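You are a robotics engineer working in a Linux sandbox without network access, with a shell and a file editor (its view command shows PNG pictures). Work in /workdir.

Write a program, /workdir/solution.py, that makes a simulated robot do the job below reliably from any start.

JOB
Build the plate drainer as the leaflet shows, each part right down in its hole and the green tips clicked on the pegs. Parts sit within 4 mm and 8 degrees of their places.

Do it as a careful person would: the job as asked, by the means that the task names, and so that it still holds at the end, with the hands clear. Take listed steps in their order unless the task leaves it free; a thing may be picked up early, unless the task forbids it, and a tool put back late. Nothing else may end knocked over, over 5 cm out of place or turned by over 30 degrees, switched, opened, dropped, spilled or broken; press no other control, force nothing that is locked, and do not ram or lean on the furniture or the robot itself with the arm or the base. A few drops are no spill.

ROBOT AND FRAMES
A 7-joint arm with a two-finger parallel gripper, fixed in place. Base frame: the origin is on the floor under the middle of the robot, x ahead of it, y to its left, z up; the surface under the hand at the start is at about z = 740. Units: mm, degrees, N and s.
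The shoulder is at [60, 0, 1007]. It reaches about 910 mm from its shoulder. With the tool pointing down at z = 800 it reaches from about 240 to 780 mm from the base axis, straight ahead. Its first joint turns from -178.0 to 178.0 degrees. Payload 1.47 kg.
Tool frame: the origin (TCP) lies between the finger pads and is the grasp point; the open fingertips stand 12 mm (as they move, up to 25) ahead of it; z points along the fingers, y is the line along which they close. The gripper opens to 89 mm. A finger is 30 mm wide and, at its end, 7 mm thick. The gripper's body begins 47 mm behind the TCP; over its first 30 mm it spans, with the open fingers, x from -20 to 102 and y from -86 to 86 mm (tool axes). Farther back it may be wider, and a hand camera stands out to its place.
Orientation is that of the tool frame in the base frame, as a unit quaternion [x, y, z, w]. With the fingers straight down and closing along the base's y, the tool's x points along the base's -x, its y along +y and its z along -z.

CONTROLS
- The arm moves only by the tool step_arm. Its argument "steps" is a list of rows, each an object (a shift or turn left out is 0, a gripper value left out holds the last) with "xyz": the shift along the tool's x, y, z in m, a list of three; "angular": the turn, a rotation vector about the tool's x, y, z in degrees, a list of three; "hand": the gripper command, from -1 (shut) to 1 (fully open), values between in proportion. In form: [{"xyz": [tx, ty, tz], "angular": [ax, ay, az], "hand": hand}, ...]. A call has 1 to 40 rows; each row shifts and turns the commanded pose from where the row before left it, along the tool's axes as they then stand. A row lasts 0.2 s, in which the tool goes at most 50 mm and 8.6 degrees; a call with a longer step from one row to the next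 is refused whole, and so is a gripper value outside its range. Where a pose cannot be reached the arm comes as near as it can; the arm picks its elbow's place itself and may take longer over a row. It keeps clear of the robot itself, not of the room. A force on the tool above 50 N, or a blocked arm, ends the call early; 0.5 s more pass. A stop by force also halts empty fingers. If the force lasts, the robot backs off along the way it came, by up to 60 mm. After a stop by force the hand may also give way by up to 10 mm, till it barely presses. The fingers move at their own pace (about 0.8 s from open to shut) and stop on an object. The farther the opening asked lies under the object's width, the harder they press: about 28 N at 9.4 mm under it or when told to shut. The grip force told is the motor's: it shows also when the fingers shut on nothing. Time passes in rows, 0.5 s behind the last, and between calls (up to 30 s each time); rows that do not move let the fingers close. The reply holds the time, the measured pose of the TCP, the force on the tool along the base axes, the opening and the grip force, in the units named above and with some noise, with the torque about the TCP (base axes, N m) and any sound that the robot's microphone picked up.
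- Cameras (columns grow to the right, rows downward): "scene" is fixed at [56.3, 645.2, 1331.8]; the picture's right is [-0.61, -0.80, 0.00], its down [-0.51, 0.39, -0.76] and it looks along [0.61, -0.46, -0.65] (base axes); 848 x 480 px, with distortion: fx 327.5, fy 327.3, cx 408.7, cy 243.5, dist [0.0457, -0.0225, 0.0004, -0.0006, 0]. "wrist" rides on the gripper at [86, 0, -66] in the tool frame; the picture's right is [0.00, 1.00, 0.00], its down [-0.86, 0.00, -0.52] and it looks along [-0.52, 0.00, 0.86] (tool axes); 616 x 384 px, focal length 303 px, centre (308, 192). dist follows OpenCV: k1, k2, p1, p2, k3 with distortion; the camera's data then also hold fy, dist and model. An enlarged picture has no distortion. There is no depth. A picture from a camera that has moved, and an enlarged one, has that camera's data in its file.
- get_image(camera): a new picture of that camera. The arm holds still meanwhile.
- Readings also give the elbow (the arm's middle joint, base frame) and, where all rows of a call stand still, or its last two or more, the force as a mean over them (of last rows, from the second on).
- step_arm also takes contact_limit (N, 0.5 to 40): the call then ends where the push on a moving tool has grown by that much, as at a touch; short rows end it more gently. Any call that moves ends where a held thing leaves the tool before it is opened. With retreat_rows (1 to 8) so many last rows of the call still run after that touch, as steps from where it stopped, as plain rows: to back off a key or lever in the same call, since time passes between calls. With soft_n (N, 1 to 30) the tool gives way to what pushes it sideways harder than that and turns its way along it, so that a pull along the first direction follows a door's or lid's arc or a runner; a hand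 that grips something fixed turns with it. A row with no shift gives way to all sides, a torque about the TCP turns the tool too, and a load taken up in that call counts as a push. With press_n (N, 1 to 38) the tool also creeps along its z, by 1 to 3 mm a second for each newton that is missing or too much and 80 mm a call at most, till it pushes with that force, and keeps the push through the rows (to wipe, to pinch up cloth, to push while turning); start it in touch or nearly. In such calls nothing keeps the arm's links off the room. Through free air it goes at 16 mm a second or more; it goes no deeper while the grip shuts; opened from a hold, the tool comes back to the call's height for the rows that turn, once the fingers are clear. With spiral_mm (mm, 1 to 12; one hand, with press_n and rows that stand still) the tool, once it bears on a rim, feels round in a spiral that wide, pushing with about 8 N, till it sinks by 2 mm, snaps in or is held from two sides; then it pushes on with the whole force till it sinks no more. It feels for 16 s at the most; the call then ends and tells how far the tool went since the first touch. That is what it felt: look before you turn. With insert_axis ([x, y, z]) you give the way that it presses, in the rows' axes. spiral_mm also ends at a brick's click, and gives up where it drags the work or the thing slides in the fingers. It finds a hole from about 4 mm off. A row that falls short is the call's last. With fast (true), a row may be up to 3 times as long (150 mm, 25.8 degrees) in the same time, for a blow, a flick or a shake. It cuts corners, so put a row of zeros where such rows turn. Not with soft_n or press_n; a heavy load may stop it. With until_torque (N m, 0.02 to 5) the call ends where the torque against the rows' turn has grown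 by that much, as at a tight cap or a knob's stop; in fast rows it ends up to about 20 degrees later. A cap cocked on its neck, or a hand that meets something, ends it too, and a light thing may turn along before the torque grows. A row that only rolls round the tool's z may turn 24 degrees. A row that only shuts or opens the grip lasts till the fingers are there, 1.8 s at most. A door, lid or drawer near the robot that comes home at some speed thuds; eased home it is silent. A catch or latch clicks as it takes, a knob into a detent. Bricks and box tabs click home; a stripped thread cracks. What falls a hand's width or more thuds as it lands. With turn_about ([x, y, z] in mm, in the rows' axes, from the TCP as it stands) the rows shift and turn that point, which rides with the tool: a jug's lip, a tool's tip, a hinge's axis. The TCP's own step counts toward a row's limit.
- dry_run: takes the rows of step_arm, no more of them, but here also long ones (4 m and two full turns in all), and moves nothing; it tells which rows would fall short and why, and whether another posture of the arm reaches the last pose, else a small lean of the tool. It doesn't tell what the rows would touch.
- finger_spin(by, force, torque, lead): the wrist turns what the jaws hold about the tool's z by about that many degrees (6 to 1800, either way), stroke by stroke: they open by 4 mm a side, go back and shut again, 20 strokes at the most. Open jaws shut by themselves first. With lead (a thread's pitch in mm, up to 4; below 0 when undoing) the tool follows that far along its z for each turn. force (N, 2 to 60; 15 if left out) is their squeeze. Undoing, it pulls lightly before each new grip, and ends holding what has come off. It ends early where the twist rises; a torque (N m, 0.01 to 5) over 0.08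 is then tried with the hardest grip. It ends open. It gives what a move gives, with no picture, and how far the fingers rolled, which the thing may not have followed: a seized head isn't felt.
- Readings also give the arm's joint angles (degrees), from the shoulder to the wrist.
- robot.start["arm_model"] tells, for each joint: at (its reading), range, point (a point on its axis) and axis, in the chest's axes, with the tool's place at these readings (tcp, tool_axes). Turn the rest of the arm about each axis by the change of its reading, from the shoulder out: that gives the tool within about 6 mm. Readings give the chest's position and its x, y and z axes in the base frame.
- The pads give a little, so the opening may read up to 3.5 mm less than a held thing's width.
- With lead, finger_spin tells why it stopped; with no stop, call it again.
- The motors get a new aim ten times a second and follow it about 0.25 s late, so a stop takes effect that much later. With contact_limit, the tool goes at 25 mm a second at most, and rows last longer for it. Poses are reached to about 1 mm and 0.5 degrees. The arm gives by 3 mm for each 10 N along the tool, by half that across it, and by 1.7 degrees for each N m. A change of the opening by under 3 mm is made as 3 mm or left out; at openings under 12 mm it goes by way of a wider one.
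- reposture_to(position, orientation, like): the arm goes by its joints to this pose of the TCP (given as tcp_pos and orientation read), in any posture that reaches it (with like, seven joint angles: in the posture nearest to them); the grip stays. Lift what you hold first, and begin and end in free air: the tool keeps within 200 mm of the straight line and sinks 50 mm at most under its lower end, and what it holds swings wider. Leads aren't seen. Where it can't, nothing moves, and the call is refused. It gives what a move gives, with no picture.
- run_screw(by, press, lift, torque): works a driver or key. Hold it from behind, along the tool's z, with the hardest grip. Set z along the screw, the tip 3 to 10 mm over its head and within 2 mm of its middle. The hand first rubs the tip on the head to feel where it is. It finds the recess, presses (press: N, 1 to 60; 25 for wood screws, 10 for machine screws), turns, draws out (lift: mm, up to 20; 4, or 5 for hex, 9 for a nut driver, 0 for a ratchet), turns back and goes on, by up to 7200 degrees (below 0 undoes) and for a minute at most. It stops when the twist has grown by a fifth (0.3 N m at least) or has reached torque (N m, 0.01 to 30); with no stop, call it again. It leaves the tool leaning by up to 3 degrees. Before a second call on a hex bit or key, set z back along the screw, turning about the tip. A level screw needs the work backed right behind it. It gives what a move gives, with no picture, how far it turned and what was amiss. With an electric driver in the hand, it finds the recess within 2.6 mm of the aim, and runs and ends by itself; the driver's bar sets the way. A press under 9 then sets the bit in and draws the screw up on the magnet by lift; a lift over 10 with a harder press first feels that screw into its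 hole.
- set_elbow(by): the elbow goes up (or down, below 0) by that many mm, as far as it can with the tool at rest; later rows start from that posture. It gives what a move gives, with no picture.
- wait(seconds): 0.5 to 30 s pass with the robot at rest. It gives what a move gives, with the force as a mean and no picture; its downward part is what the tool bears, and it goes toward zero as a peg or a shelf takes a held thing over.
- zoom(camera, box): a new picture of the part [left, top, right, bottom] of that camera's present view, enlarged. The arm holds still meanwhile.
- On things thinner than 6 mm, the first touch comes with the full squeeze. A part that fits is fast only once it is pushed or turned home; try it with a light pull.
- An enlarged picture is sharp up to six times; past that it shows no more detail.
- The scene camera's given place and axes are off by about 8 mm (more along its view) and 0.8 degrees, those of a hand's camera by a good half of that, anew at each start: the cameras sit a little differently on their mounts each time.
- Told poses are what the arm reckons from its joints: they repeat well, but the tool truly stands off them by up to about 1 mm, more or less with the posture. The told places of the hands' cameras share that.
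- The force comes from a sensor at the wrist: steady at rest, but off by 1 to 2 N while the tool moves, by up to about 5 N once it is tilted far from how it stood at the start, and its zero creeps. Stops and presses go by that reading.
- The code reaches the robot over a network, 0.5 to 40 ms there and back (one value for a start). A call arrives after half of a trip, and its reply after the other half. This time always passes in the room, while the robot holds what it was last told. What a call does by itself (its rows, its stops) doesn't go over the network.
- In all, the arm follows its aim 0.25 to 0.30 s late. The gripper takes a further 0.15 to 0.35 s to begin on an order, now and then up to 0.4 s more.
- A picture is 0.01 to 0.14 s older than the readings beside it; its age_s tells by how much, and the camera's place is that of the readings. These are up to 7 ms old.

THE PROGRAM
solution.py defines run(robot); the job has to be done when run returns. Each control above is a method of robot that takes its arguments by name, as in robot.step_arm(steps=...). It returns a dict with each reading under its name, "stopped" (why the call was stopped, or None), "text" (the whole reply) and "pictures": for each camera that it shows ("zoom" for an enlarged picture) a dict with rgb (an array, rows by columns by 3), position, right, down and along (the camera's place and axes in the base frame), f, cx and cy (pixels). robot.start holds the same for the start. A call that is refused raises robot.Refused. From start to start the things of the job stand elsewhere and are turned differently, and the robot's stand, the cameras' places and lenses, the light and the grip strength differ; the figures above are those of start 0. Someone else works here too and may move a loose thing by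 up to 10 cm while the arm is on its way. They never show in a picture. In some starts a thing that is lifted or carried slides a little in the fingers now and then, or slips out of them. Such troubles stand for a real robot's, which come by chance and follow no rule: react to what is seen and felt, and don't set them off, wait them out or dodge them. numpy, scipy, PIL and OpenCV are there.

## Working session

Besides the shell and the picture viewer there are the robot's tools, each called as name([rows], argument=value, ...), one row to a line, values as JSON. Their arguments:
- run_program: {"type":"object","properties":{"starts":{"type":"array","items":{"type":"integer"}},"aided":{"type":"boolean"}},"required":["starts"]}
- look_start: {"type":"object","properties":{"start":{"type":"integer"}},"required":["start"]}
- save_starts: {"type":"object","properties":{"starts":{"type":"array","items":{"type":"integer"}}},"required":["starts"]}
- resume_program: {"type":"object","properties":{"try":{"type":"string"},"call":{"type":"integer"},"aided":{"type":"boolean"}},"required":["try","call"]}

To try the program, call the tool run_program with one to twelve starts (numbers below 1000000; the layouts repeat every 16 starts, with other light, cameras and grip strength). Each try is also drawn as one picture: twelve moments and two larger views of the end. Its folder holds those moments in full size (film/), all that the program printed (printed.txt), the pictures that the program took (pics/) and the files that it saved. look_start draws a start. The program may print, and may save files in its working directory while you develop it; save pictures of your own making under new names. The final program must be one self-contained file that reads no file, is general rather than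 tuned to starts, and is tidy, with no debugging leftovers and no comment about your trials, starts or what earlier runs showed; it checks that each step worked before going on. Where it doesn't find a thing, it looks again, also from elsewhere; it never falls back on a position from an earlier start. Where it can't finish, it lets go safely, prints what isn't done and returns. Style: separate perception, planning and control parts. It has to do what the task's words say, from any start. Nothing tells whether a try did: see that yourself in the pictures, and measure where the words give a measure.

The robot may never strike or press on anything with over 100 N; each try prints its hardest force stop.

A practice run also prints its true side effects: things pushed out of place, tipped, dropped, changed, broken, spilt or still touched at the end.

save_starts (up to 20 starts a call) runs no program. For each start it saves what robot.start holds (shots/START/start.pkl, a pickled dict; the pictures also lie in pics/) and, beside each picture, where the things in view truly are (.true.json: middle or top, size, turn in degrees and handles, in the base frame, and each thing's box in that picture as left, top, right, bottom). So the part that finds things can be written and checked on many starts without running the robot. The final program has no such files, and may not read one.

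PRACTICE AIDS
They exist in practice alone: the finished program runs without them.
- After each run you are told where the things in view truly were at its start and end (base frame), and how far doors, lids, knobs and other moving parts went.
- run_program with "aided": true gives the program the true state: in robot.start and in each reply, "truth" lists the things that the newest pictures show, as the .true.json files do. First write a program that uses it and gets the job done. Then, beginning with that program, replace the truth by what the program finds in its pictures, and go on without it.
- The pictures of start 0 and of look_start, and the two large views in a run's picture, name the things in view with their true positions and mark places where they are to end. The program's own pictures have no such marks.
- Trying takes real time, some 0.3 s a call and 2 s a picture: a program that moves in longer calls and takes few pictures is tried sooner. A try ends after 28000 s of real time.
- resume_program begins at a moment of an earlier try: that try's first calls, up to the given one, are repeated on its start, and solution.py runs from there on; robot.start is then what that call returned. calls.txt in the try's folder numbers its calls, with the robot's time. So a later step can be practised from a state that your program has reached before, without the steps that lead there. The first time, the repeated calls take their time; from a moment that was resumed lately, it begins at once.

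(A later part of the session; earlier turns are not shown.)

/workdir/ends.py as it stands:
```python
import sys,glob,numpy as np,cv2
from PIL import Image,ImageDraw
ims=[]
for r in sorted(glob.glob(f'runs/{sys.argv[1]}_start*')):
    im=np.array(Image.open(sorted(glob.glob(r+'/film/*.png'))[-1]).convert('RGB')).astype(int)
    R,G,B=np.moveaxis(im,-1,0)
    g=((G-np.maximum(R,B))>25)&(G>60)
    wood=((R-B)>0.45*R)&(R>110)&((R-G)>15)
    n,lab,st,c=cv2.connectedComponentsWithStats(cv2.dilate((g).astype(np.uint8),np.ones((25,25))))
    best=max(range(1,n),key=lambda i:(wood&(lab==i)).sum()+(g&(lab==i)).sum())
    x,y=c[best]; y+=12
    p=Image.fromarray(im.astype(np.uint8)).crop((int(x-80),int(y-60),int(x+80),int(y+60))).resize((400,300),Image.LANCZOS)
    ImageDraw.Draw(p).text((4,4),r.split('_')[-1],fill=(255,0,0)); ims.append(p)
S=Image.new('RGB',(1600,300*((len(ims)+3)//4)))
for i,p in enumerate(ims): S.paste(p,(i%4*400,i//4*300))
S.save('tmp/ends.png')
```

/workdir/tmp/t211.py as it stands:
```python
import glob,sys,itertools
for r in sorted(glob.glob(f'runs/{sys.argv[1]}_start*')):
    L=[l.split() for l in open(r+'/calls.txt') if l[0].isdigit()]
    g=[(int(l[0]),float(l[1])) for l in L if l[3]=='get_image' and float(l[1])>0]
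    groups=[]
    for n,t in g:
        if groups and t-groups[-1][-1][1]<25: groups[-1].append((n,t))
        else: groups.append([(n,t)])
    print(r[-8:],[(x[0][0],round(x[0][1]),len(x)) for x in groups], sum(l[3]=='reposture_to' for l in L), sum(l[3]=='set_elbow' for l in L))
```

run_program(starts=[230,232,233,235,236,237,238,239,240,241,242,244])

```text
start 230: the program ran to its end; ended at 791 s after 458 calls; force stops 0; side effects: none; picture: runs/060_start230/film.png
truly, at the start (base frame, mm): tall plate hoop middle [22.0, 741.0, 804.0], turned -45.0 degrees; tall plate hoop middle [69.0, 695.0, 804.0], turned -45.0 degrees; tall plate hoop middle [92.0, 671.0, 804.0], turned -45.0 degrees; tall plate hoop middle [139.0, 625.0, 804.0], turned -45.0 degrees; low saucer hoop middle [48.0, 716.0, 788.0], turned -45.0 degrees; low saucer hoop middle [118.0, 646.0, 788.0], turned -45.0 degrees; low saucer hoop middle [165.0, 599.0, 788.0], turned -45.0 degrees; glass peg middle [442.0, 258.0, 807.0], turned -45.0 degrees; glass peg middle [482.0, 218.0, 807.0], turned -45.0 degrees; glass peg middle [521.0, 179.0, 807.0], turned -45.0 degrees; glass peg middle [561.0, 139.0, 807.0], turned -45.0 degrees; cutlery pot middle [565.0, 306.0, 797.0], turned -150.0 degrees; pot drain insert middle [696.0, 432.0, 756.0], turned 130.0 degrees; peg tip middle [345.0, 238.0, 761.0], turned -74.0 degrees; peg tip middle [409.0, 126.0, 761.0], turned 70.0 degrees; peg tip middle [495.0, 158.0, 761.0], turned 49.0 degrees
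truly, at the end (base frame, mm): tall plate hoop middle [255.0, 466.0, 812.0], turned -45.0 degrees; tall plate hoop middle [234.0, 488.0, 812.0], turned -45.0 degrees; tall plate hoop middle [213.0, 510.0, 812.0], turned -45.0 degrees; tall plate hoop middle [192.0, 531.0, 812.0], turned -45.0 degrees; low saucer hoop middle [319.0, 404.0, 796.0], turned -45.0 degrees; low saucer hoop middle [298.0, 425.0, 796.0], turned -45.0 degrees; low saucer hoop middle [276.0, 445.0, 796.0], turned 135.0 degrees; glass peg middle [285.0, 589.0, 815.0], turned 164.0 degrees; glass peg middle [455.0, 419.0, 815.0], turned -5.0 degrees; cutlery pot middle [375.0, 347.0, 805.0], turned 40.0 degrees; pot drain insert middle [376.0, 346.0, 821.0], turned -34.0 degrees; peg tip middle [285.0, 589.0, 872.0], turned 57.0 degrees; peg tip middle [342.0, 532.0, 872.0], turned 125.0 degrees; peg tip middle [398.0, 476.0, 871.0], turned 151.0 degrees; peg tip middle [455.0, 419.0, 872.0], turned 68.0 degrees; drainer base middle [322.0, 456.0, 763.0], turned -45.0 degrees
The plate drainer is built.

start 232: the program ran to its end; ended at 699 s after 467 calls; force stops 0; side effects: none; picture: runs/060_start232/film.png
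truly, at the start (base frame, mm): tall plate hoop middle [93.0, 741.0, 804.0], turned -45.0 degrees; tall plate hoop middle [140.0, 695.0, 804.0], turned -45.0 degrees; tall plate hoop middle [163.0, 671.0, 804.0], turned -45.0 degrees; tall plate hoop middle [210.0, 625.0, 804.0], turned -45.0 degrees; low saucer hoop middle [119.0, 716.0, 788.0], turned -45.0 degrees; low saucer hoop middle [189.0, 646.0, 788.0], turned -45.0 degrees; low saucer hoop middle [235.0, 599.0, 788.0], turned -45.0 degrees; glass peg middle [513.0, 258.0, 807.0], turned -45.0 degrees; glass peg middle [552.0, 218.0, 807.0], turned -45.0 degrees; glass peg middle [592.0, 179.0, 807.0], turned -45.0 degrees; glass peg middle [631.0, 139.0, 807.0], turned -45.0 degrees; cutlery pot middle [651.0, 354.0, 797.0], turned 13.0 degrees; pot drain insert middle [736.0, 306.0, 809.0], turned -1.0 degrees; peg tip middle [451.0, 236.0, 761.0], turned -35.0 degrees; peg tip middle [507.0, 190.0, 761.0], turned -63.0 degrees; peg tip middle [523.0, 97.0, 761.0], turned 73.0 degrees
truly, at the end (base frame, mm): tall plate hoop middle [326.0, 467.0, 812.0], turned -45.0 degrees; tall plate hoop middle [305.0, 488.0, 812.0], turned -45.0 degrees; tall plate hoop middle [283.0, 510.0, 812.0], turned -45.0 degrees; tall plate hoop middle [262.0, 531.0, 812.0], turned -45.0 degrees; low saucer hoop middle [388.0, 405.0, 796.0], turned -45.0 degrees; low saucer hoop middle [367.0, 424.0, 796.0], turned -45.0 degrees; low saucer hoop middle [347.0, 445.0, 796.0], turned 135.0 degrees; glass peg middle [356.0, 589.0, 815.0], turned -120.0 degrees; glass peg middle [412.0, 532.0, 815.0], turned -7.0 degrees; glass peg middle [469.0, 476.0, 815.0], turned -125.0 degrees; glass peg middle [526.0, 419.0, 815.0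], turned -113.0 degrees; cutlery pot middle [446.0, 347.0, 805.0], turned 131.0 degrees; pot drain insert middle [446.0, 346.0, 821.0], turned 22.0 degrees; peg tip middle [356.0, 589.0, 871.0], turned 92.0 degrees; peg tip middle [413.0, 532.0, 872.0], turned -78.0 degrees; peg tip middle [469.0, 476.0, 872.0], turned 91.0 degrees
The plate drainer is built.

start 233: the program ran to its end; ended at 774 s after 512 calls; force stops 0; side effects: none; picture: runs/060_start233/film.png
truly, at the start (base frame, mm): tall plate hoop middle [-13.0, 777.0, 804.0], turned -45.0 degrees; tall plate hoop middle [34.0, 730.0, 804.0], turned -45.0 degrees; tall plate hoop middle [57.0, 707.0, 804.0], turned -45.0 degrees; tall plate hoop middle [104.0, 660.0, 804.0], turned -45.0 degrees; low saucer hoop middle [13.0, 751.0, 788.0], turned -45.0 degrees; low saucer hoop middle [83.0, 681.0, 788.0], turned -45.0 degrees; low saucer hoop middle [129.0, 634.0, 788.0], turned -45.0 degrees; glass peg middle [407.0, 293.0, 807.0], turned -45.0 degrees; glass peg middle [446.0, 254.0, 807.0], turned -45.0 degrees; glass peg middle [486.0, 214.0, 807.0], turned -45.0 degrees; glass peg middle [525.0, 175.0, 807.0], turned -45.0 degrees; cutlery pot middle [527.0, 405.0, 797.0], turned -13.0 degrees; pot drain insert middle [580.0, 290.0, 809.0], turned -45.0 degrees; peg tip middle [274.0, 267.0, 761.0], turned -48.0 degrees; peg tip middle [327.0, 175.0, 751.0], turned 91.0 degrees; peg tip middle [450.0, 200.0, 761.0], turned -139.0 degrees
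truly, at the end (base frame, mm): tall plate hoop middle [220.0, 503.0, 812.0], turned -45.0 degrees; tall plate hoop middle [199.0, 524.0, 812.0], turned -45.0 degrees; tall plate hoop middle [178.0, 545.0, 812.0], turned -45.0 degrees; tall plate hoop middle [156.0, 566.0, 812.0], turned -45.0 degrees; low saucer hoop middle [261.0, 462.0, 796.0], turned -45.0 degrees; low saucer hoop middle [241.0, 481.0, 796.0], turned -45.0 degrees; low saucer hoop middle [283.0, 438.0, 796.0], turned -45.0 degrees; glass peg middle [306.0, 568.0, 815.0], turned 1.0 degrees; glass peg middle [363.0, 512.0, 815.0], turned -29.0 degrees; glass peg middle [419.0, 455.0, 815.0], turned -12.0 degrees; cutlery pot middle [340.0, 383.0, 805.0], turned 3.0 degrees; pot drain insert middle [339.0, 383.0, 821.0], turned -151.0 degrees; peg tip middle [250.0, 625.0, 872.0], turned -54.0 degrees; peg tip middle [306.0, 568.0, 872.0], turned 45.0 degrees; peg tip middle [363.0, 512.0, 871.0], turned 132.0 degrees; peg tip middle [419.0, 455.0, 872.0], turned -32.0 degrees
The plate drainer is built.

start 235: the program ran to its end; ended at 738 s after 480 calls; force stops 0; side effects: none; picture: runs/060_start235/film.png
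truly, at the start (base frame, mm): tall plate hoop middle [164.0, 671.0, 804.0], turned -45.0 degrees; tall plate hoop middle [210.0, 624.0, 804.0], turned -45.0 degrees; tall plate hoop middle [234.0, 601.0, 804.0], turned -45.0 degrees; tall plate hoop middle [280.0, 554.0, 804.0], turned -45.0 degrees; low saucer hoop middle [190.0, 645.0, 788.0], turned -45.0 degrees; low saucer hoop middle [260.0, 575.0, 788.0], turned -45.0 degrees; low saucer hoop middle [306.0, 528.0, 788.0], turned -45.0 degrees; glass peg middle [583.0, 187.0, 807.0], turned -45.0 degrees; glass peg middle [623.0, 148.0, 807.0], turned -45.0 degrees; glass peg middle [663.0, 108.0, 807.0], turned -45.0 degrees; glass peg middle [702.0, 69.0, 807.0], turned -45.0 degrees; cutlery pot middle [634.0, 252.0, 797.0], turned -133.0 degrees; pot drain insert middle [730.0, 158.0, 809.0], turned 161.0 degrees; peg tip middle [427.0, 123.0, 749.0], turned -47.0 degrees; peg tip middle [547.0, 49.0, 761.0], turned 67.0 degrees; peg tip middle [622.0, 29.0, 761.0], turned 133.0 degrees
truly, at the end (base frame, mm): tall plate hoop middle [397.0, 397.0, 812.0], turned -45.0 degrees; tall plate hoop middle [376.0, 417.0, 812.0], turned -45.0 degrees; tall plate hoop middle [354.0, 438.0, 812.0], turned -45.0 degrees; tall plate hoop middle [333.0, 460.0, 812.0], turned -45.0 degrees; low saucer hoop middle [460.0, 333.0, 796.0], turned -45.0 degrees; low saucer hoop middle [438.0, 355.0, 796.0], turned -45.0 degrees; low saucer hoop middle [418.0, 375.0, 796.0], turned 135.0 degrees; glass peg middle [427.0, 518.0, 815.0], turned -141.0 degrees; glass peg middle [483.0, 462.0, 815.0], turned -149.0 degrees; glass peg middle [540.0, 405.0, 815.0], turned -144.0 degrees; glass peg middle [596.0, 349.0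, 815.0], turned -117.0 degrees; cutlery pot middle [517.0, 276.0, 805.0], turned -118.0 degrees; pot drain insert middle [516.0, 277.0, 821.0], turned 69.0 degrees; peg tip middle [596.0, 349.0, 872.0], turned 165.0 degrees; peg tip middle [427.0, 518.0, 872.0], turned -10.0 degrees; peg tip middle [483.0, 462.0, 872.0], turned 149.0 degrees
The plate drainer is built.

start 236: the program ran to its end; ended at 736 s after 436 calls; force stops 0; side effects: none; picture: runs/060_start236/film.png
truly, at the start (base frame, mm): tall plate hoop middle [490.0, 558.0, 804.0], turned -90.0 degrees; tall plate hoop middle [490.0, 492.0, 804.0], turned -90.0 degrees; tall plate hoop middle [490.0, 459.0, 804.0], turned -90.0 degrees; tall plate hoop middle [490.0, 393.0, 804.0], turned -90.0 degrees; low saucer hoop middle [490.0, 522.0, 788.0], turned -90.0 degrees; low saucer hoop middle [490.0, 423.0, 788.0], turned -90.0 degrees; low saucer hoop middle [490.0, 357.0, 788.0], turned -90.0 degrees; glass peg middle [445.0, -80.0, 807.0], turned -90.0 degrees; glass peg middle [445.0, -136.0, 807.0], turned -90.0 degrees; glass peg middle [445.0, -192.0, 807.0], turned -90.0 degrees; glass peg middle [445.0, -248.0, 807.0], turned -90.0 degrees; cutlery pot middle [574.0, -86.0, 797.0], turned -73.0 degrees; pot drain insert middle [528.0, -221.0, 809.0], turned -179.0 degrees; peg tip middle [392.0, -118.0, 761.0], turned 93.0 degrees; peg tip middle [408.0, -163.0, 761.0], turned 163.0 degrees; peg tip middle [352.0, -198.0, 761.0], turned -153.0 degrees
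truly, at the end (base frame, mm): tall plate hoop middle [461.0, 200.0, 812.0], turned -90.0 degrees; tall plate hoop middle [460.0, 230.0, 812.0], turned -90.0 degrees; tall plate hoop middle [460.0, 260.0, 812.0], turned -90.0 degrees; tall plate hoop middle [461.0, 290.0, 812.0], turned -90.0 degrees; low saucer hoop middle [460.0, 110.0, 796.0], turned -90.0 degrees; low saucer hoop middle [460.0, 142.0, 796.0], turned -90.0 degrees; low saucer hoop middle [461.0, 170.0, 796.0], turned 90.0 degrees; glass peg middle [568.0, 265.0, 815.0], turned -42.0 degrees; glass peg middle [568.0, 185.0, 815.0], turned 42.0 degrees; glass peg middle [568.0, 105.0, 815.0], turned 57.0 degrees; glass peg middle [568.0, 25.0, 815.0], turned -161.0 degrees; cutlery pot middle [460.0, 30.0, 805.0], turned -3.0 degrees; pot drain insert middle [460.0, 31.0, 821.0], turned 31.0 degrees; peg tip middle [568.0, 265.0, 872.0], turned -121.0 degrees; peg tip middle [568.0, 185.0, 872.0], turned 75.0 degrees; peg tip middle [568.0, 105.0, 872.0], turned -79.0 degrees
The plate drainer is built.

start 237: the program ran to its end; ended at 734 s after 432 calls; force stops 0; side effects: none; picture: runs/060_start237/film.png
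truly, at the start (base frame, mm): tall plate hoop middle [490.0, 559.0, 804.0], turned -90.0 degrees; tall plate hoop middle [490.0, 493.0, 804.0], turned -90.0 degrees; tall plate hoop middle [490.0, 460.0, 804.0], turned -90.0 degrees; tall plate hoop middle [490.0, 394.0, 804.0], turned -90.0 degrees; low saucer hoop middle [490.0, 522.0, 788.0], turned -90.0 degrees; low saucer hoop middle [490.0, 423.0, 788.0], turned -90.0 degrees; low saucer hoop middle [490.0, 357.0, 788.0], turned -90.0 degrees; glass peg middle [445.0, -80.0, 807.0], turned -90.0 degrees; glass peg middle [445.0, -136.0, 807.0], turned -90.0 degrees; glass peg middle [445.0, -192.0, 807.0], turned -90.0 degrees; glass peg middle [445.0, -248.0, 807.0], turned -90.0 degrees; cutlery pot middle [636.0, -194.0, 797.0], turned -93.0 degrees; pot drain insert middle [596.0, -72.0, 809.0], turned 63.0 degrees; peg tip middle [294.0, -21.0, 749.0], turned -87.0 degrees; peg tip middle [305.0, -122.0, 751.0], turned -166.0 degrees; peg tip middle [332.0, -215.0, 761.0], turned 89.0 degrees
truly, at the end (base frame, mm): tall plate hoop middle [459.0, 200.0, 812.0], turned -90.0 degrees; tall plate hoop middle [461.0, 230.0, 812.0], turned -90.0 degrees; tall plate hoop middle [461.0, 261.0, 812.0], turned -90.0 degrees; tall plate hoop middle [460.0, 290.0, 812.0], turned -90.0 degrees; low saucer hoop middle [460.0, 112.0, 796.0], turned -90.0 degrees; low saucer hoop middle [460.0, 142.0, 796.0], turned -90.0 degrees; low saucer hoop middle [460.0, 170.0, 796.0], turned 90.0 degrees; glass peg middle [568.0, 266.0, 815.0], turned -45.0 degrees; glass peg middle [568.0, 186.0, 815.0], turned -48.0 degrees; glass peg middle [568.0, 106.0, 815.0], turned -39.0 degrees; glass peg middle [568.0,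 26.0, 815.0], turned -47.0 degrees; cutlery pot middle [460.0, 30.0, 805.0], turned -72.0 degrees; pot drain insert middle [460.0, 30.0, 821.0], turned 70.0 degrees; peg tip middle [568.0, 26.0, 872.0], turned 150.0 degrees; peg tip middle [568.0, 266.0, 872.0], turned -133.0 degrees; peg tip middle [568.0, 186.0, 872.0], turned 124.0 degrees
The plate drainer is built.

start 238: the program ran to its end; ended at 644 s after 411 calls; force stops 0; side effects: none; picture: runs/060_start238/film.png
truly, at the start (base frame, mm): tall plate hoop middle [22.0, 671.0, 804.0], turned -45.0 degrees; tall plate hoop middle [69.0, 624.0, 804.0], turned -45.0 degrees; tall plate hoop middle [92.0, 601.0, 804.0], turned -45.0 degrees; tall plate hoop middle [139.0, 554.0, 804.0], turned -45.0 degrees; low saucer hoop middle [48.0, 645.0, 788.0], turned -45.0 degrees; low saucer hoop middle [118.0, 575.0, 788.0], turned -45.0 degrees; low saucer hoop middle [165.0, 528.0, 788.0], turned -45.0 degrees; glass peg middle [442.0, 187.0, 807.0], turned -45.0 degrees; glass peg middle [482.0, 148.0, 807.0], turned -45.0 degrees; glass peg middle [521.0, 108.0, 807.0], turned -45.0 degrees; glass peg middle [561.0, 69.0, 807.0], turned -45.0 degrees; cutlery pot middle [564.0, 311.0, 797.0], turned -128.0 degrees; pot drain insert middle [633.0, 217.0, 809.0], turned -72.0 degrees; peg tip middle [351.0, 175.0, 761.0], turned -51.0 degrees; peg tip middle [386.0, 71.0, 761.0], turned -140.0 degrees; peg tip middle [482.0, 100.0, 761.0], turned 120.0 degrees
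truly, at the end (base frame, mm): tall plate hoop middle [255.0, 397.0, 812.0], turned -45.0 degrees; tall plate hoop middle [234.0, 418.0, 812.0], turned -45.0 degrees; tall plate hoop middle [213.0, 439.0, 812.0], turned -45.0 degrees; tall plate hoop middle [191.0, 460.0, 812.0], turned -45.0 degrees; low saucer hoop middle [318.0, 333.0, 796.0], turned -45.0 degrees; low saucer hoop middle [298.0, 354.0, 796.0], turned -45.0 degrees; low saucer hoop middle [276.0, 376.0, 796.0], turned 135.0 degrees; glass peg middle [285.0, 518.0, 815.0], turned -120.0 degrees; glass peg middle [341.0, 462.0, 815.0], turned -101.0 degrees; glass peg middle [398.0, 405.0, 815.0], turned -13.0 degrees; glass peg middle [454.0, 349.0, 815.0], turned 91.0 degrees; cutlery pot middle [375.0, 276.0, 805.0], turned -85.0 degrees; pot drain insert middle [374.0, 275.0, 821.0], turned 51.0 degrees; peg tip middle [285.0, 518.0, 872.0], turned -62.0 degrees; peg tip middle [341.0, 462.0, 872.0], turned -162.0 degrees; peg tip middle [398.0, 405.0, 872.0], turned 118.0 degrees
The plate drainer is built.

start 239: the program ran to its end; ended at 680 s after 450 calls; force stops 0; side effects: none; picture: runs/060_start239/film.png
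truly, at the start (base frame, mm): tall plate hoop middle [58.0, 635.0, 804.0], turned -45.0 degrees; tall plate hoop middle [104.0, 589.0, 804.0], turned -45.0 degrees; tall plate hoop middle [128.0, 565.0, 804.0], turned -45.0 degrees; tall plate hoop middle [174.0, 519.0, 804.0], turned -45.0 degrees; low saucer hoop middle [83.0, 610.0, 788.0], turned -45.0 degrees; low saucer hoop middle [153.0, 540.0, 788.0], turned -45.0 degrees; low saucer hoop middle [200.0, 493.0, 788.0], turned -45.0 degrees; glass peg middle [477.0, 152.0, 807.0], turned -45.0 degrees; glass peg middle [517.0, 112.0, 807.0], turned -45.0 degrees; glass peg middle [557.0, 73.0, 807.0], turned -45.0 degrees; glass peg middle [596.0, 33.0, 807.0], turned -45.0 degrees; cutlery pot middle [580.0, 249.0, 797.0], turned 118.0 degrees; pot drain insert middle [712.0, 190.0, 809.0], turned 99.0 degrees; peg tip middle [339.0, 114.0, 761.0], turned 149.0 degrees; peg tip middle [424.0, 64.0, 761.0], turned 30.0 degrees; peg tip middle [479.0, 27.0, 761.0], turned -121.0 degrees
truly, at the end (base frame, mm): tall plate hoop middle [291.0, 361.0, 812.0], turned -45.0 degrees; tall plate hoop middle [269.0, 382.0, 812.0], turned -45.0 degrees; tall plate hoop middle [248.0, 403.0, 812.0], turned -45.0 degrees; tall plate hoop middle [227.0, 424.0, 812.0], turned -45.0 degrees; low saucer hoop middle [354.0, 297.0, 796.0], turned -45.0 degrees; low saucer hoop middle [333.0, 318.0, 796.0], turned -45.0 degrees; low saucer hoop middle [312.0, 340.0, 796.0], turned 135.0 degrees; glass peg middle [321.0, 483.0, 815.0], turned -8.0 degrees; glass peg middle [377.0, 427.0, 815.0], turned -5.0 degrees; glass peg middle [433.0, 370.0, 815.0], turned -6.0 degrees; glass peg middle [490.0, 314.0, 815.0],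 turned -174.0 degrees; cutlery pot middle [410.0, 241.0, 805.0], turned -58.0 degrees; pot drain insert middle [410.0, 241.0, 821.0], turned 26.0 degrees; peg tip middle [321.0, 483.0, 872.0], turned 157.0 degrees; peg tip middle [377.0, 427.0, 872.0], turned -82.0 degrees; peg tip middle [433.0, 370.0, 872.0], turned 108.0 degrees
The plate drainer is built.

start 240: the program ran to its end; ended at 757 s after 459 calls; force stops 0; side effects: none; picture: runs/060_start240/film.png
truly, at the start (base frame, mm): tall plate hoop middle [490.0, 558.0, 804.0], turned -90.0 degrees; tall plate hoop middle [490.0, 492.0, 804.0], turned -90.0 degrees; tall plate hoop middle [490.0, 459.0, 804.0], turned -90.0 degrees; tall plate hoop middle [490.0, 393.0, 804.0], turned -90.0 degrees; low saucer hoop middle [490.0, 522.0, 788.0], turned -90.0 degrees; low saucer hoop middle [490.0, 423.0, 788.0], turned -90.0 degrees; low saucer hoop middle [490.0, 357.0, 788.0], turned -90.0 degrees; glass peg middle [445.0, -80.0, 807.0], turned -90.0 degrees; glass peg middle [445.0, -136.0, 807.0], turned -90.0 degrees; glass peg middle [445.0, -192.0, 807.0], turned -90.0 degrees; glass peg middle [445.0, -248.0, 807.0], turned -90.0 degrees; cutlery pot middle [726.0, -227.0, 768.0], turned 90.0 degrees; pot drain insert middle [565.0, -230.0, 809.0], turned 33.0 degrees; peg tip middle [302.0, -67.0, 751.0], turned -9.0 degrees; peg tip middle [304.0, -163.0, 751.0], turned 109.0 degrees; peg tip middle [368.0, -226.0, 761.0], turned 91.0 degrees
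truly, at the end (base frame, mm): tall plate hoop middle [461.0, 200.0, 812.0], turned -90.0 degrees; tall plate hoop middle [460.0, 230.0, 812.0], turned -90.0 degrees; tall plate hoop middle [461.0, 260.0, 812.0], turned -90.0 degrees; tall plate hoop middle [461.0, 290.0, 812.0], turned -90.0 degrees; low saucer hoop middle [461.0, 110.0, 796.0], turned -90.0 degrees; low saucer hoop middle [460.0, 140.0, 796.0], turned -90.0 degrees; low saucer hoop middle [461.0, 170.0, 796.0], turned 90.0 degrees; glass peg middle [568.0, 265.0, 815.0], turned -48.0 degrees; glass peg middle [568.0, 185.0, 815.0], turned -59.0 degrees; glass peg middle [568.0, 105.0, 815.0], turned -55.0 degrees; glass peg middle [568.0, 25.0, 815.0], turned 115.0 degrees; cutlery pot middle [460.0, 30.0, 805.0], turned 44.0 degrees; pot drain insert middle [459.0, 31.0, 821.0], turned -116.0 degrees; peg tip middle [568.0, 265.0, 872.0], turned 87.0 degrees; peg tip middle [568.0, 185.0, 872.0], turned 120.0 degrees; peg tip middle [568.0, 105.0, 872.0], turned -58.0 degrees
The plate drainer is built.

start 241: the program ran to its end; ended at 759 s after 512 calls; force stops 0; side effects: none; picture: runs/060_start241/film.png
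truly, at the start (base frame, mm): tall plate hoop middle [-13.0, 777.0, 804.0], turned -45.0 degrees; tall plate hoop middle [34.0, 730.0, 804.0], turned -45.0 degrees; tall plate hoop middle [57.0, 707.0, 804.0], turned -45.0 degrees; tall plate hoop middle [104.0, 660.0, 804.0], turned -45.0 degrees; low saucer hoop middle [13.0, 751.0, 788.0], turned -45.0 degrees; low saucer hoop middle [83.0, 681.0, 788.0], turned -45.0 degrees; low saucer hoop middle [129.0, 634.0, 788.0], turned -45.0 degrees; glass peg middle [407.0, 293.0, 807.0], turned -45.0 degrees; glass peg middle [446.0, 254.0, 807.0], turned -45.0 degrees; glass peg middle [486.0, 214.0, 807.0], turned -45.0 degrees; glass peg middle [525.0, 175.0, 807.0], turned -45.0 degrees; cutlery pot middle [607.0, 363.0, 797.0], turned 128.0 degrees; pot drain insert middle [547.0, 286.0, 809.0], turned -134.0 degrees; peg tip middle [273.0, 294.0, 761.0], turned 113.0 degrees; peg tip middle [349.0, 175.0, 761.0], turned -77.0 degrees; peg tip middle [457.0, 200.0, 761.0], turned -60.0 degrees
truly, at the end (base frame, mm): tall plate hoop middle [220.0, 502.0, 812.0], turned -45.0 degrees; tall plate hoop middle [198.0, 523.0, 812.0], turned -45.0 degrees; tall plate hoop middle [177.0, 544.0, 812.0], turned -45.0 degrees; tall plate hoop middle [154.0, 569.0, 812.0], turned -45.0 degrees; low saucer hoop middle [262.0, 459.0, 796.0], turned -45.0 degrees; low saucer hoop middle [240.0, 482.0, 796.0], turned -45.0 degrees; low saucer hoop middle [282.0, 438.0, 796.0], turned 135.0 degrees; glass peg middle [249.0, 624.0, 815.0], turned -131.0 degrees; glass peg middle [363.0, 511.0, 815.0], turned -9.0 degrees; glass peg middle [420.0, 454.0, 815.0], turned -17.0 degrees; cutlery pot middle [339.0, 382.0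, 805.0], turned 155.0 degrees; pot drain insert middle [339.0, 382.0, 821.0], turned -118.0 degrees; peg tip middle [249.0, 624.0, 872.0], turned 142.0 degrees; peg tip middle [306.0, 568.0, 872.0], turned -69.0 degrees; peg tip middle [363.0, 511.0, 872.0], turned 73.0 degrees; peg tip middle [420.0, 454.0, 872.0], turned -152.0 degrees
The plate drainer is built.

start 242: the program ran to its end; ended at 866 s after 548 calls; force stops 0; side effects: none; picture: runs/060_start242/film.png
truly, at the start (base frame, mm): tall plate hoop middle [-13.0, 777.0, 804.0], turned -45.0 degrees; tall plate hoop middle [34.0, 730.0, 804.0], turned -45.0 degrees; tall plate hoop middle [57.0, 707.0, 804.0], turned -45.0 degrees; tall plate hoop middle [104.0, 660.0, 804.0], turned -45.0 degrees; low saucer hoop middle [13.0, 751.0, 788.0], turned -45.0 degrees; low saucer hoop middle [83.0, 681.0, 788.0], turned -45.0 degrees; low saucer hoop middle [129.0, 634.0, 788.0], turned -45.0 degrees; glass peg middle [407.0, 293.0, 807.0], turned -45.0 degrees; glass peg middle [446.0, 254.0, 807.0], turned -45.0 degrees; glass peg middle [486.0, 214.0, 807.0], turned -45.0 degrees; glass peg middle [525.0, 175.0, 807.0], turned -45.0 degrees; cutlery pot middle [634.0, 343.0, 797.0], turned 55.0 degrees; pot drain insert middle [513.0, 387.0, 809.0], turned 32.0 degrees; peg tip middle [271.0, 258.0, 761.0], turned -117.0 degrees; peg tip middle [404.0, 216.0, 761.0], turned 19.0 degrees; peg tip middle [406.0, 74.0, 749.0], turned -42.0 degrees
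truly, at the end (base frame, mm): tall plate hoop middle [219.0, 503.0, 812.0], turned -45.0 degrees; tall plate hoop middle [198.0, 524.0, 812.0], turned -45.0 degrees; tall plate hoop middle [178.0, 545.0, 812.0], turned -45.0 degrees; tall plate hoop middle [156.0, 566.0, 812.0], turned -45.0 degrees; low saucer hoop middle [262.0, 460.0, 796.0], turned -45.0 degrees; low saucer hoop middle [241.0, 481.0, 796.0], turned -45.0 degrees; low saucer hoop middle [283.0, 439.0, 796.0], turned 135.0 degrees; glass peg middle [250.0, 625.0, 815.0], turned -3.0 degrees; glass peg middle [306.0, 568.0, 815.0], turned -15.0 degrees; glass peg middle [362.0, 512.0, 815.0], turned -14.0 degrees; glass peg middle [419.0, 454.0, 815.0], turned -19.0 degrees; cutlery pot middle [339.0, 383.0, 805.0], turned 73.0 degrees; pot drain insert middle [339.0, 382.0, 821.0], turned 1.0 degrees; peg tip middle [250.0, 625.0, 872.0], turned -98.0 degrees; peg tip middle [306.0, 568.0, 871.0], turned 83.0 degrees; peg tip middle [419.0, 454.0, 872.0], turned -120.0 degrees
The plate drainer is built.

start 244: the program ran to its end; ended at 784 s after 501 calls; force stops 0; side effects: none; picture: runs/060_start244/film.png
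truly, at the start (base frame, mm): tall plate hoop middle [93.0, 671.0, 804.0], turned -45.0 degrees; tall plate hoop middle [140.0, 624.0, 804.0], turned -45.0 degrees; tall plate hoop middle [163.0, 601.0, 804.0], turned -45.0 degrees; tall plate hoop middle [210.0, 554.0, 804.0], turned -45.0 degrees; low saucer hoop middle [119.0, 645.0, 788.0], turned -45.0 degrees; low saucer hoop middle [189.0, 575.0, 788.0], turned -45.0 degrees; low saucer hoop middle [235.0, 528.0, 788.0], turned -45.0 degrees; glass peg middle [513.0, 187.0, 807.0], turned -45.0 degrees; glass peg middle [552.0, 148.0, 807.0], turned -45.0 degrees; glass peg middle [592.0, 108.0, 807.0], turned -45.0 degrees; glass peg middle [631.0, 69.0, 807.0], turned -45.0 degrees; cutlery pot middle [592.0, 261.0, 797.0], turned 106.0 degrees; pot drain insert middle [720.0, 246.0, 809.0], turned -57.0 degrees; peg tip middle [398.0, 101.0, 751.0], turned 157.0 degrees; peg tip middle [499.0, 107.0, 761.0], turned -98.0 degrees; peg tip middle [501.0, -4.0, 749.0], turned -53.0 degrees
truly, at the end (base frame, mm): tall plate hoop middle [325.0, 396.0, 812.0], turned -45.0 degrees; tall plate hoop middle [305.0, 417.0, 812.0], turned -45.0 degrees; tall plate hoop middle [283.0, 439.0, 812.0], turned -45.0 degrees; tall plate hoop middle [262.0, 460.0, 812.0], turned -45.0 degrees; low saucer hoop middle [389.0, 333.0, 796.0], turned -45.0 degrees; low saucer hoop middle [368.0, 354.0, 796.0], turned -45.0 degrees; low saucer hoop middle [347.0, 375.0, 796.0], turned 135.0 degrees; glass peg middle [356.0, 518.0, 815.0], turned 112.0 degrees; glass peg middle [413.0, 462.0, 815.0], turned 48.0 degrees; glass peg middle [469.0, 405.0, 815.0], turned -70.0 degrees; glass peg middle [526.0, 348.0, 815.0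], turned 57.0 degrees; cutlery pot middle [446.0, 276.0, 805.0], turned 125.0 degrees; pot drain insert middle [445.0, 275.0, 821.0], turned 50.0 degrees; peg tip middle [356.0, 518.0, 872.0], turned 149.0 degrees; peg tip middle [413.0, 462.0, 872.0], turned -86.0 degrees; peg tip middle [526.0, 348.0, 872.0], turned -167.0 degrees
The plate drainer is built.
```

```bash
cd /workdir && python3 ends.py 060 && python3 tmp/t211.py 060; cat runs/060_start*/printed.txt | sort | uniq -c; ls runs/060_start241 runs/060_start241/film
```

```text
start230 [(3, 4, 12), (315, 504, 1), (383, 609, 1), (447, 773, 1)] 2 0
start232 [(3, 4, 12), (363, 542, 1), (386, 574, 1), (412, 613, 1), (431, 644, 1), (456, 681, 1)] 0 0
start233 [(3, 4, 25), (104, 200, 1), (479, 724, 1), (501, 757, 1)] 0 0
start235 [(3, 4, 17), (192, 332, 1), (381, 596, 1), (426, 657, 1), (447, 687, 1), (469, 720, 1)] 0 0
start236 [(3, 10, 23), (256, 441, 7), (401, 681, 1), (424, 716, 1)] 0 0
start237 [(3, 4, 14), (329, 582, 1), (377, 652, 1), (398, 684, 1), (421, 716, 1)] 2 0
start238 [(3, 4, 11), (289, 450, 1), (354, 544, 5), (378, 592, 1), (400, 626, 1)] 0 0
start239 [(3, 3, 11), (347, 524, 1), (395, 594, 1), (416, 628, 1), (439, 662, 1)] 0 0
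start240 [(3, 4, 23), (334, 546, 1), (421, 699, 2), (448, 739, 1)] 2 0
start241 [(3, 4, 11), (414, 600, 1), (478, 711, 1), (501, 742, 1)] 0 0
start242 [(3, 3, 17), (144, 235, 5), (366, 564, 1), (421, 643, 7), (449, 709, 1), (515, 819, 1), (537, 848, 1)] 1 0
start244 [(3, 4, 12), (118, 199, 5), (210, 354, 1), (468, 731, 1), (490, 766, 1)] 2 0
     12 The plate drainer is built.
runs/060_start241:
calls.txt
film
film.png
pics
printed.txt
solution.py

runs/060_start241/film:
00_0s.png
01_26s.png
02_79s.png
03_100s.png
04_141s.png
05_177s.png
06_248s.png
07_311s.png
08_429s.png
09_531s.png
10_690s.png
11_759s.png
```

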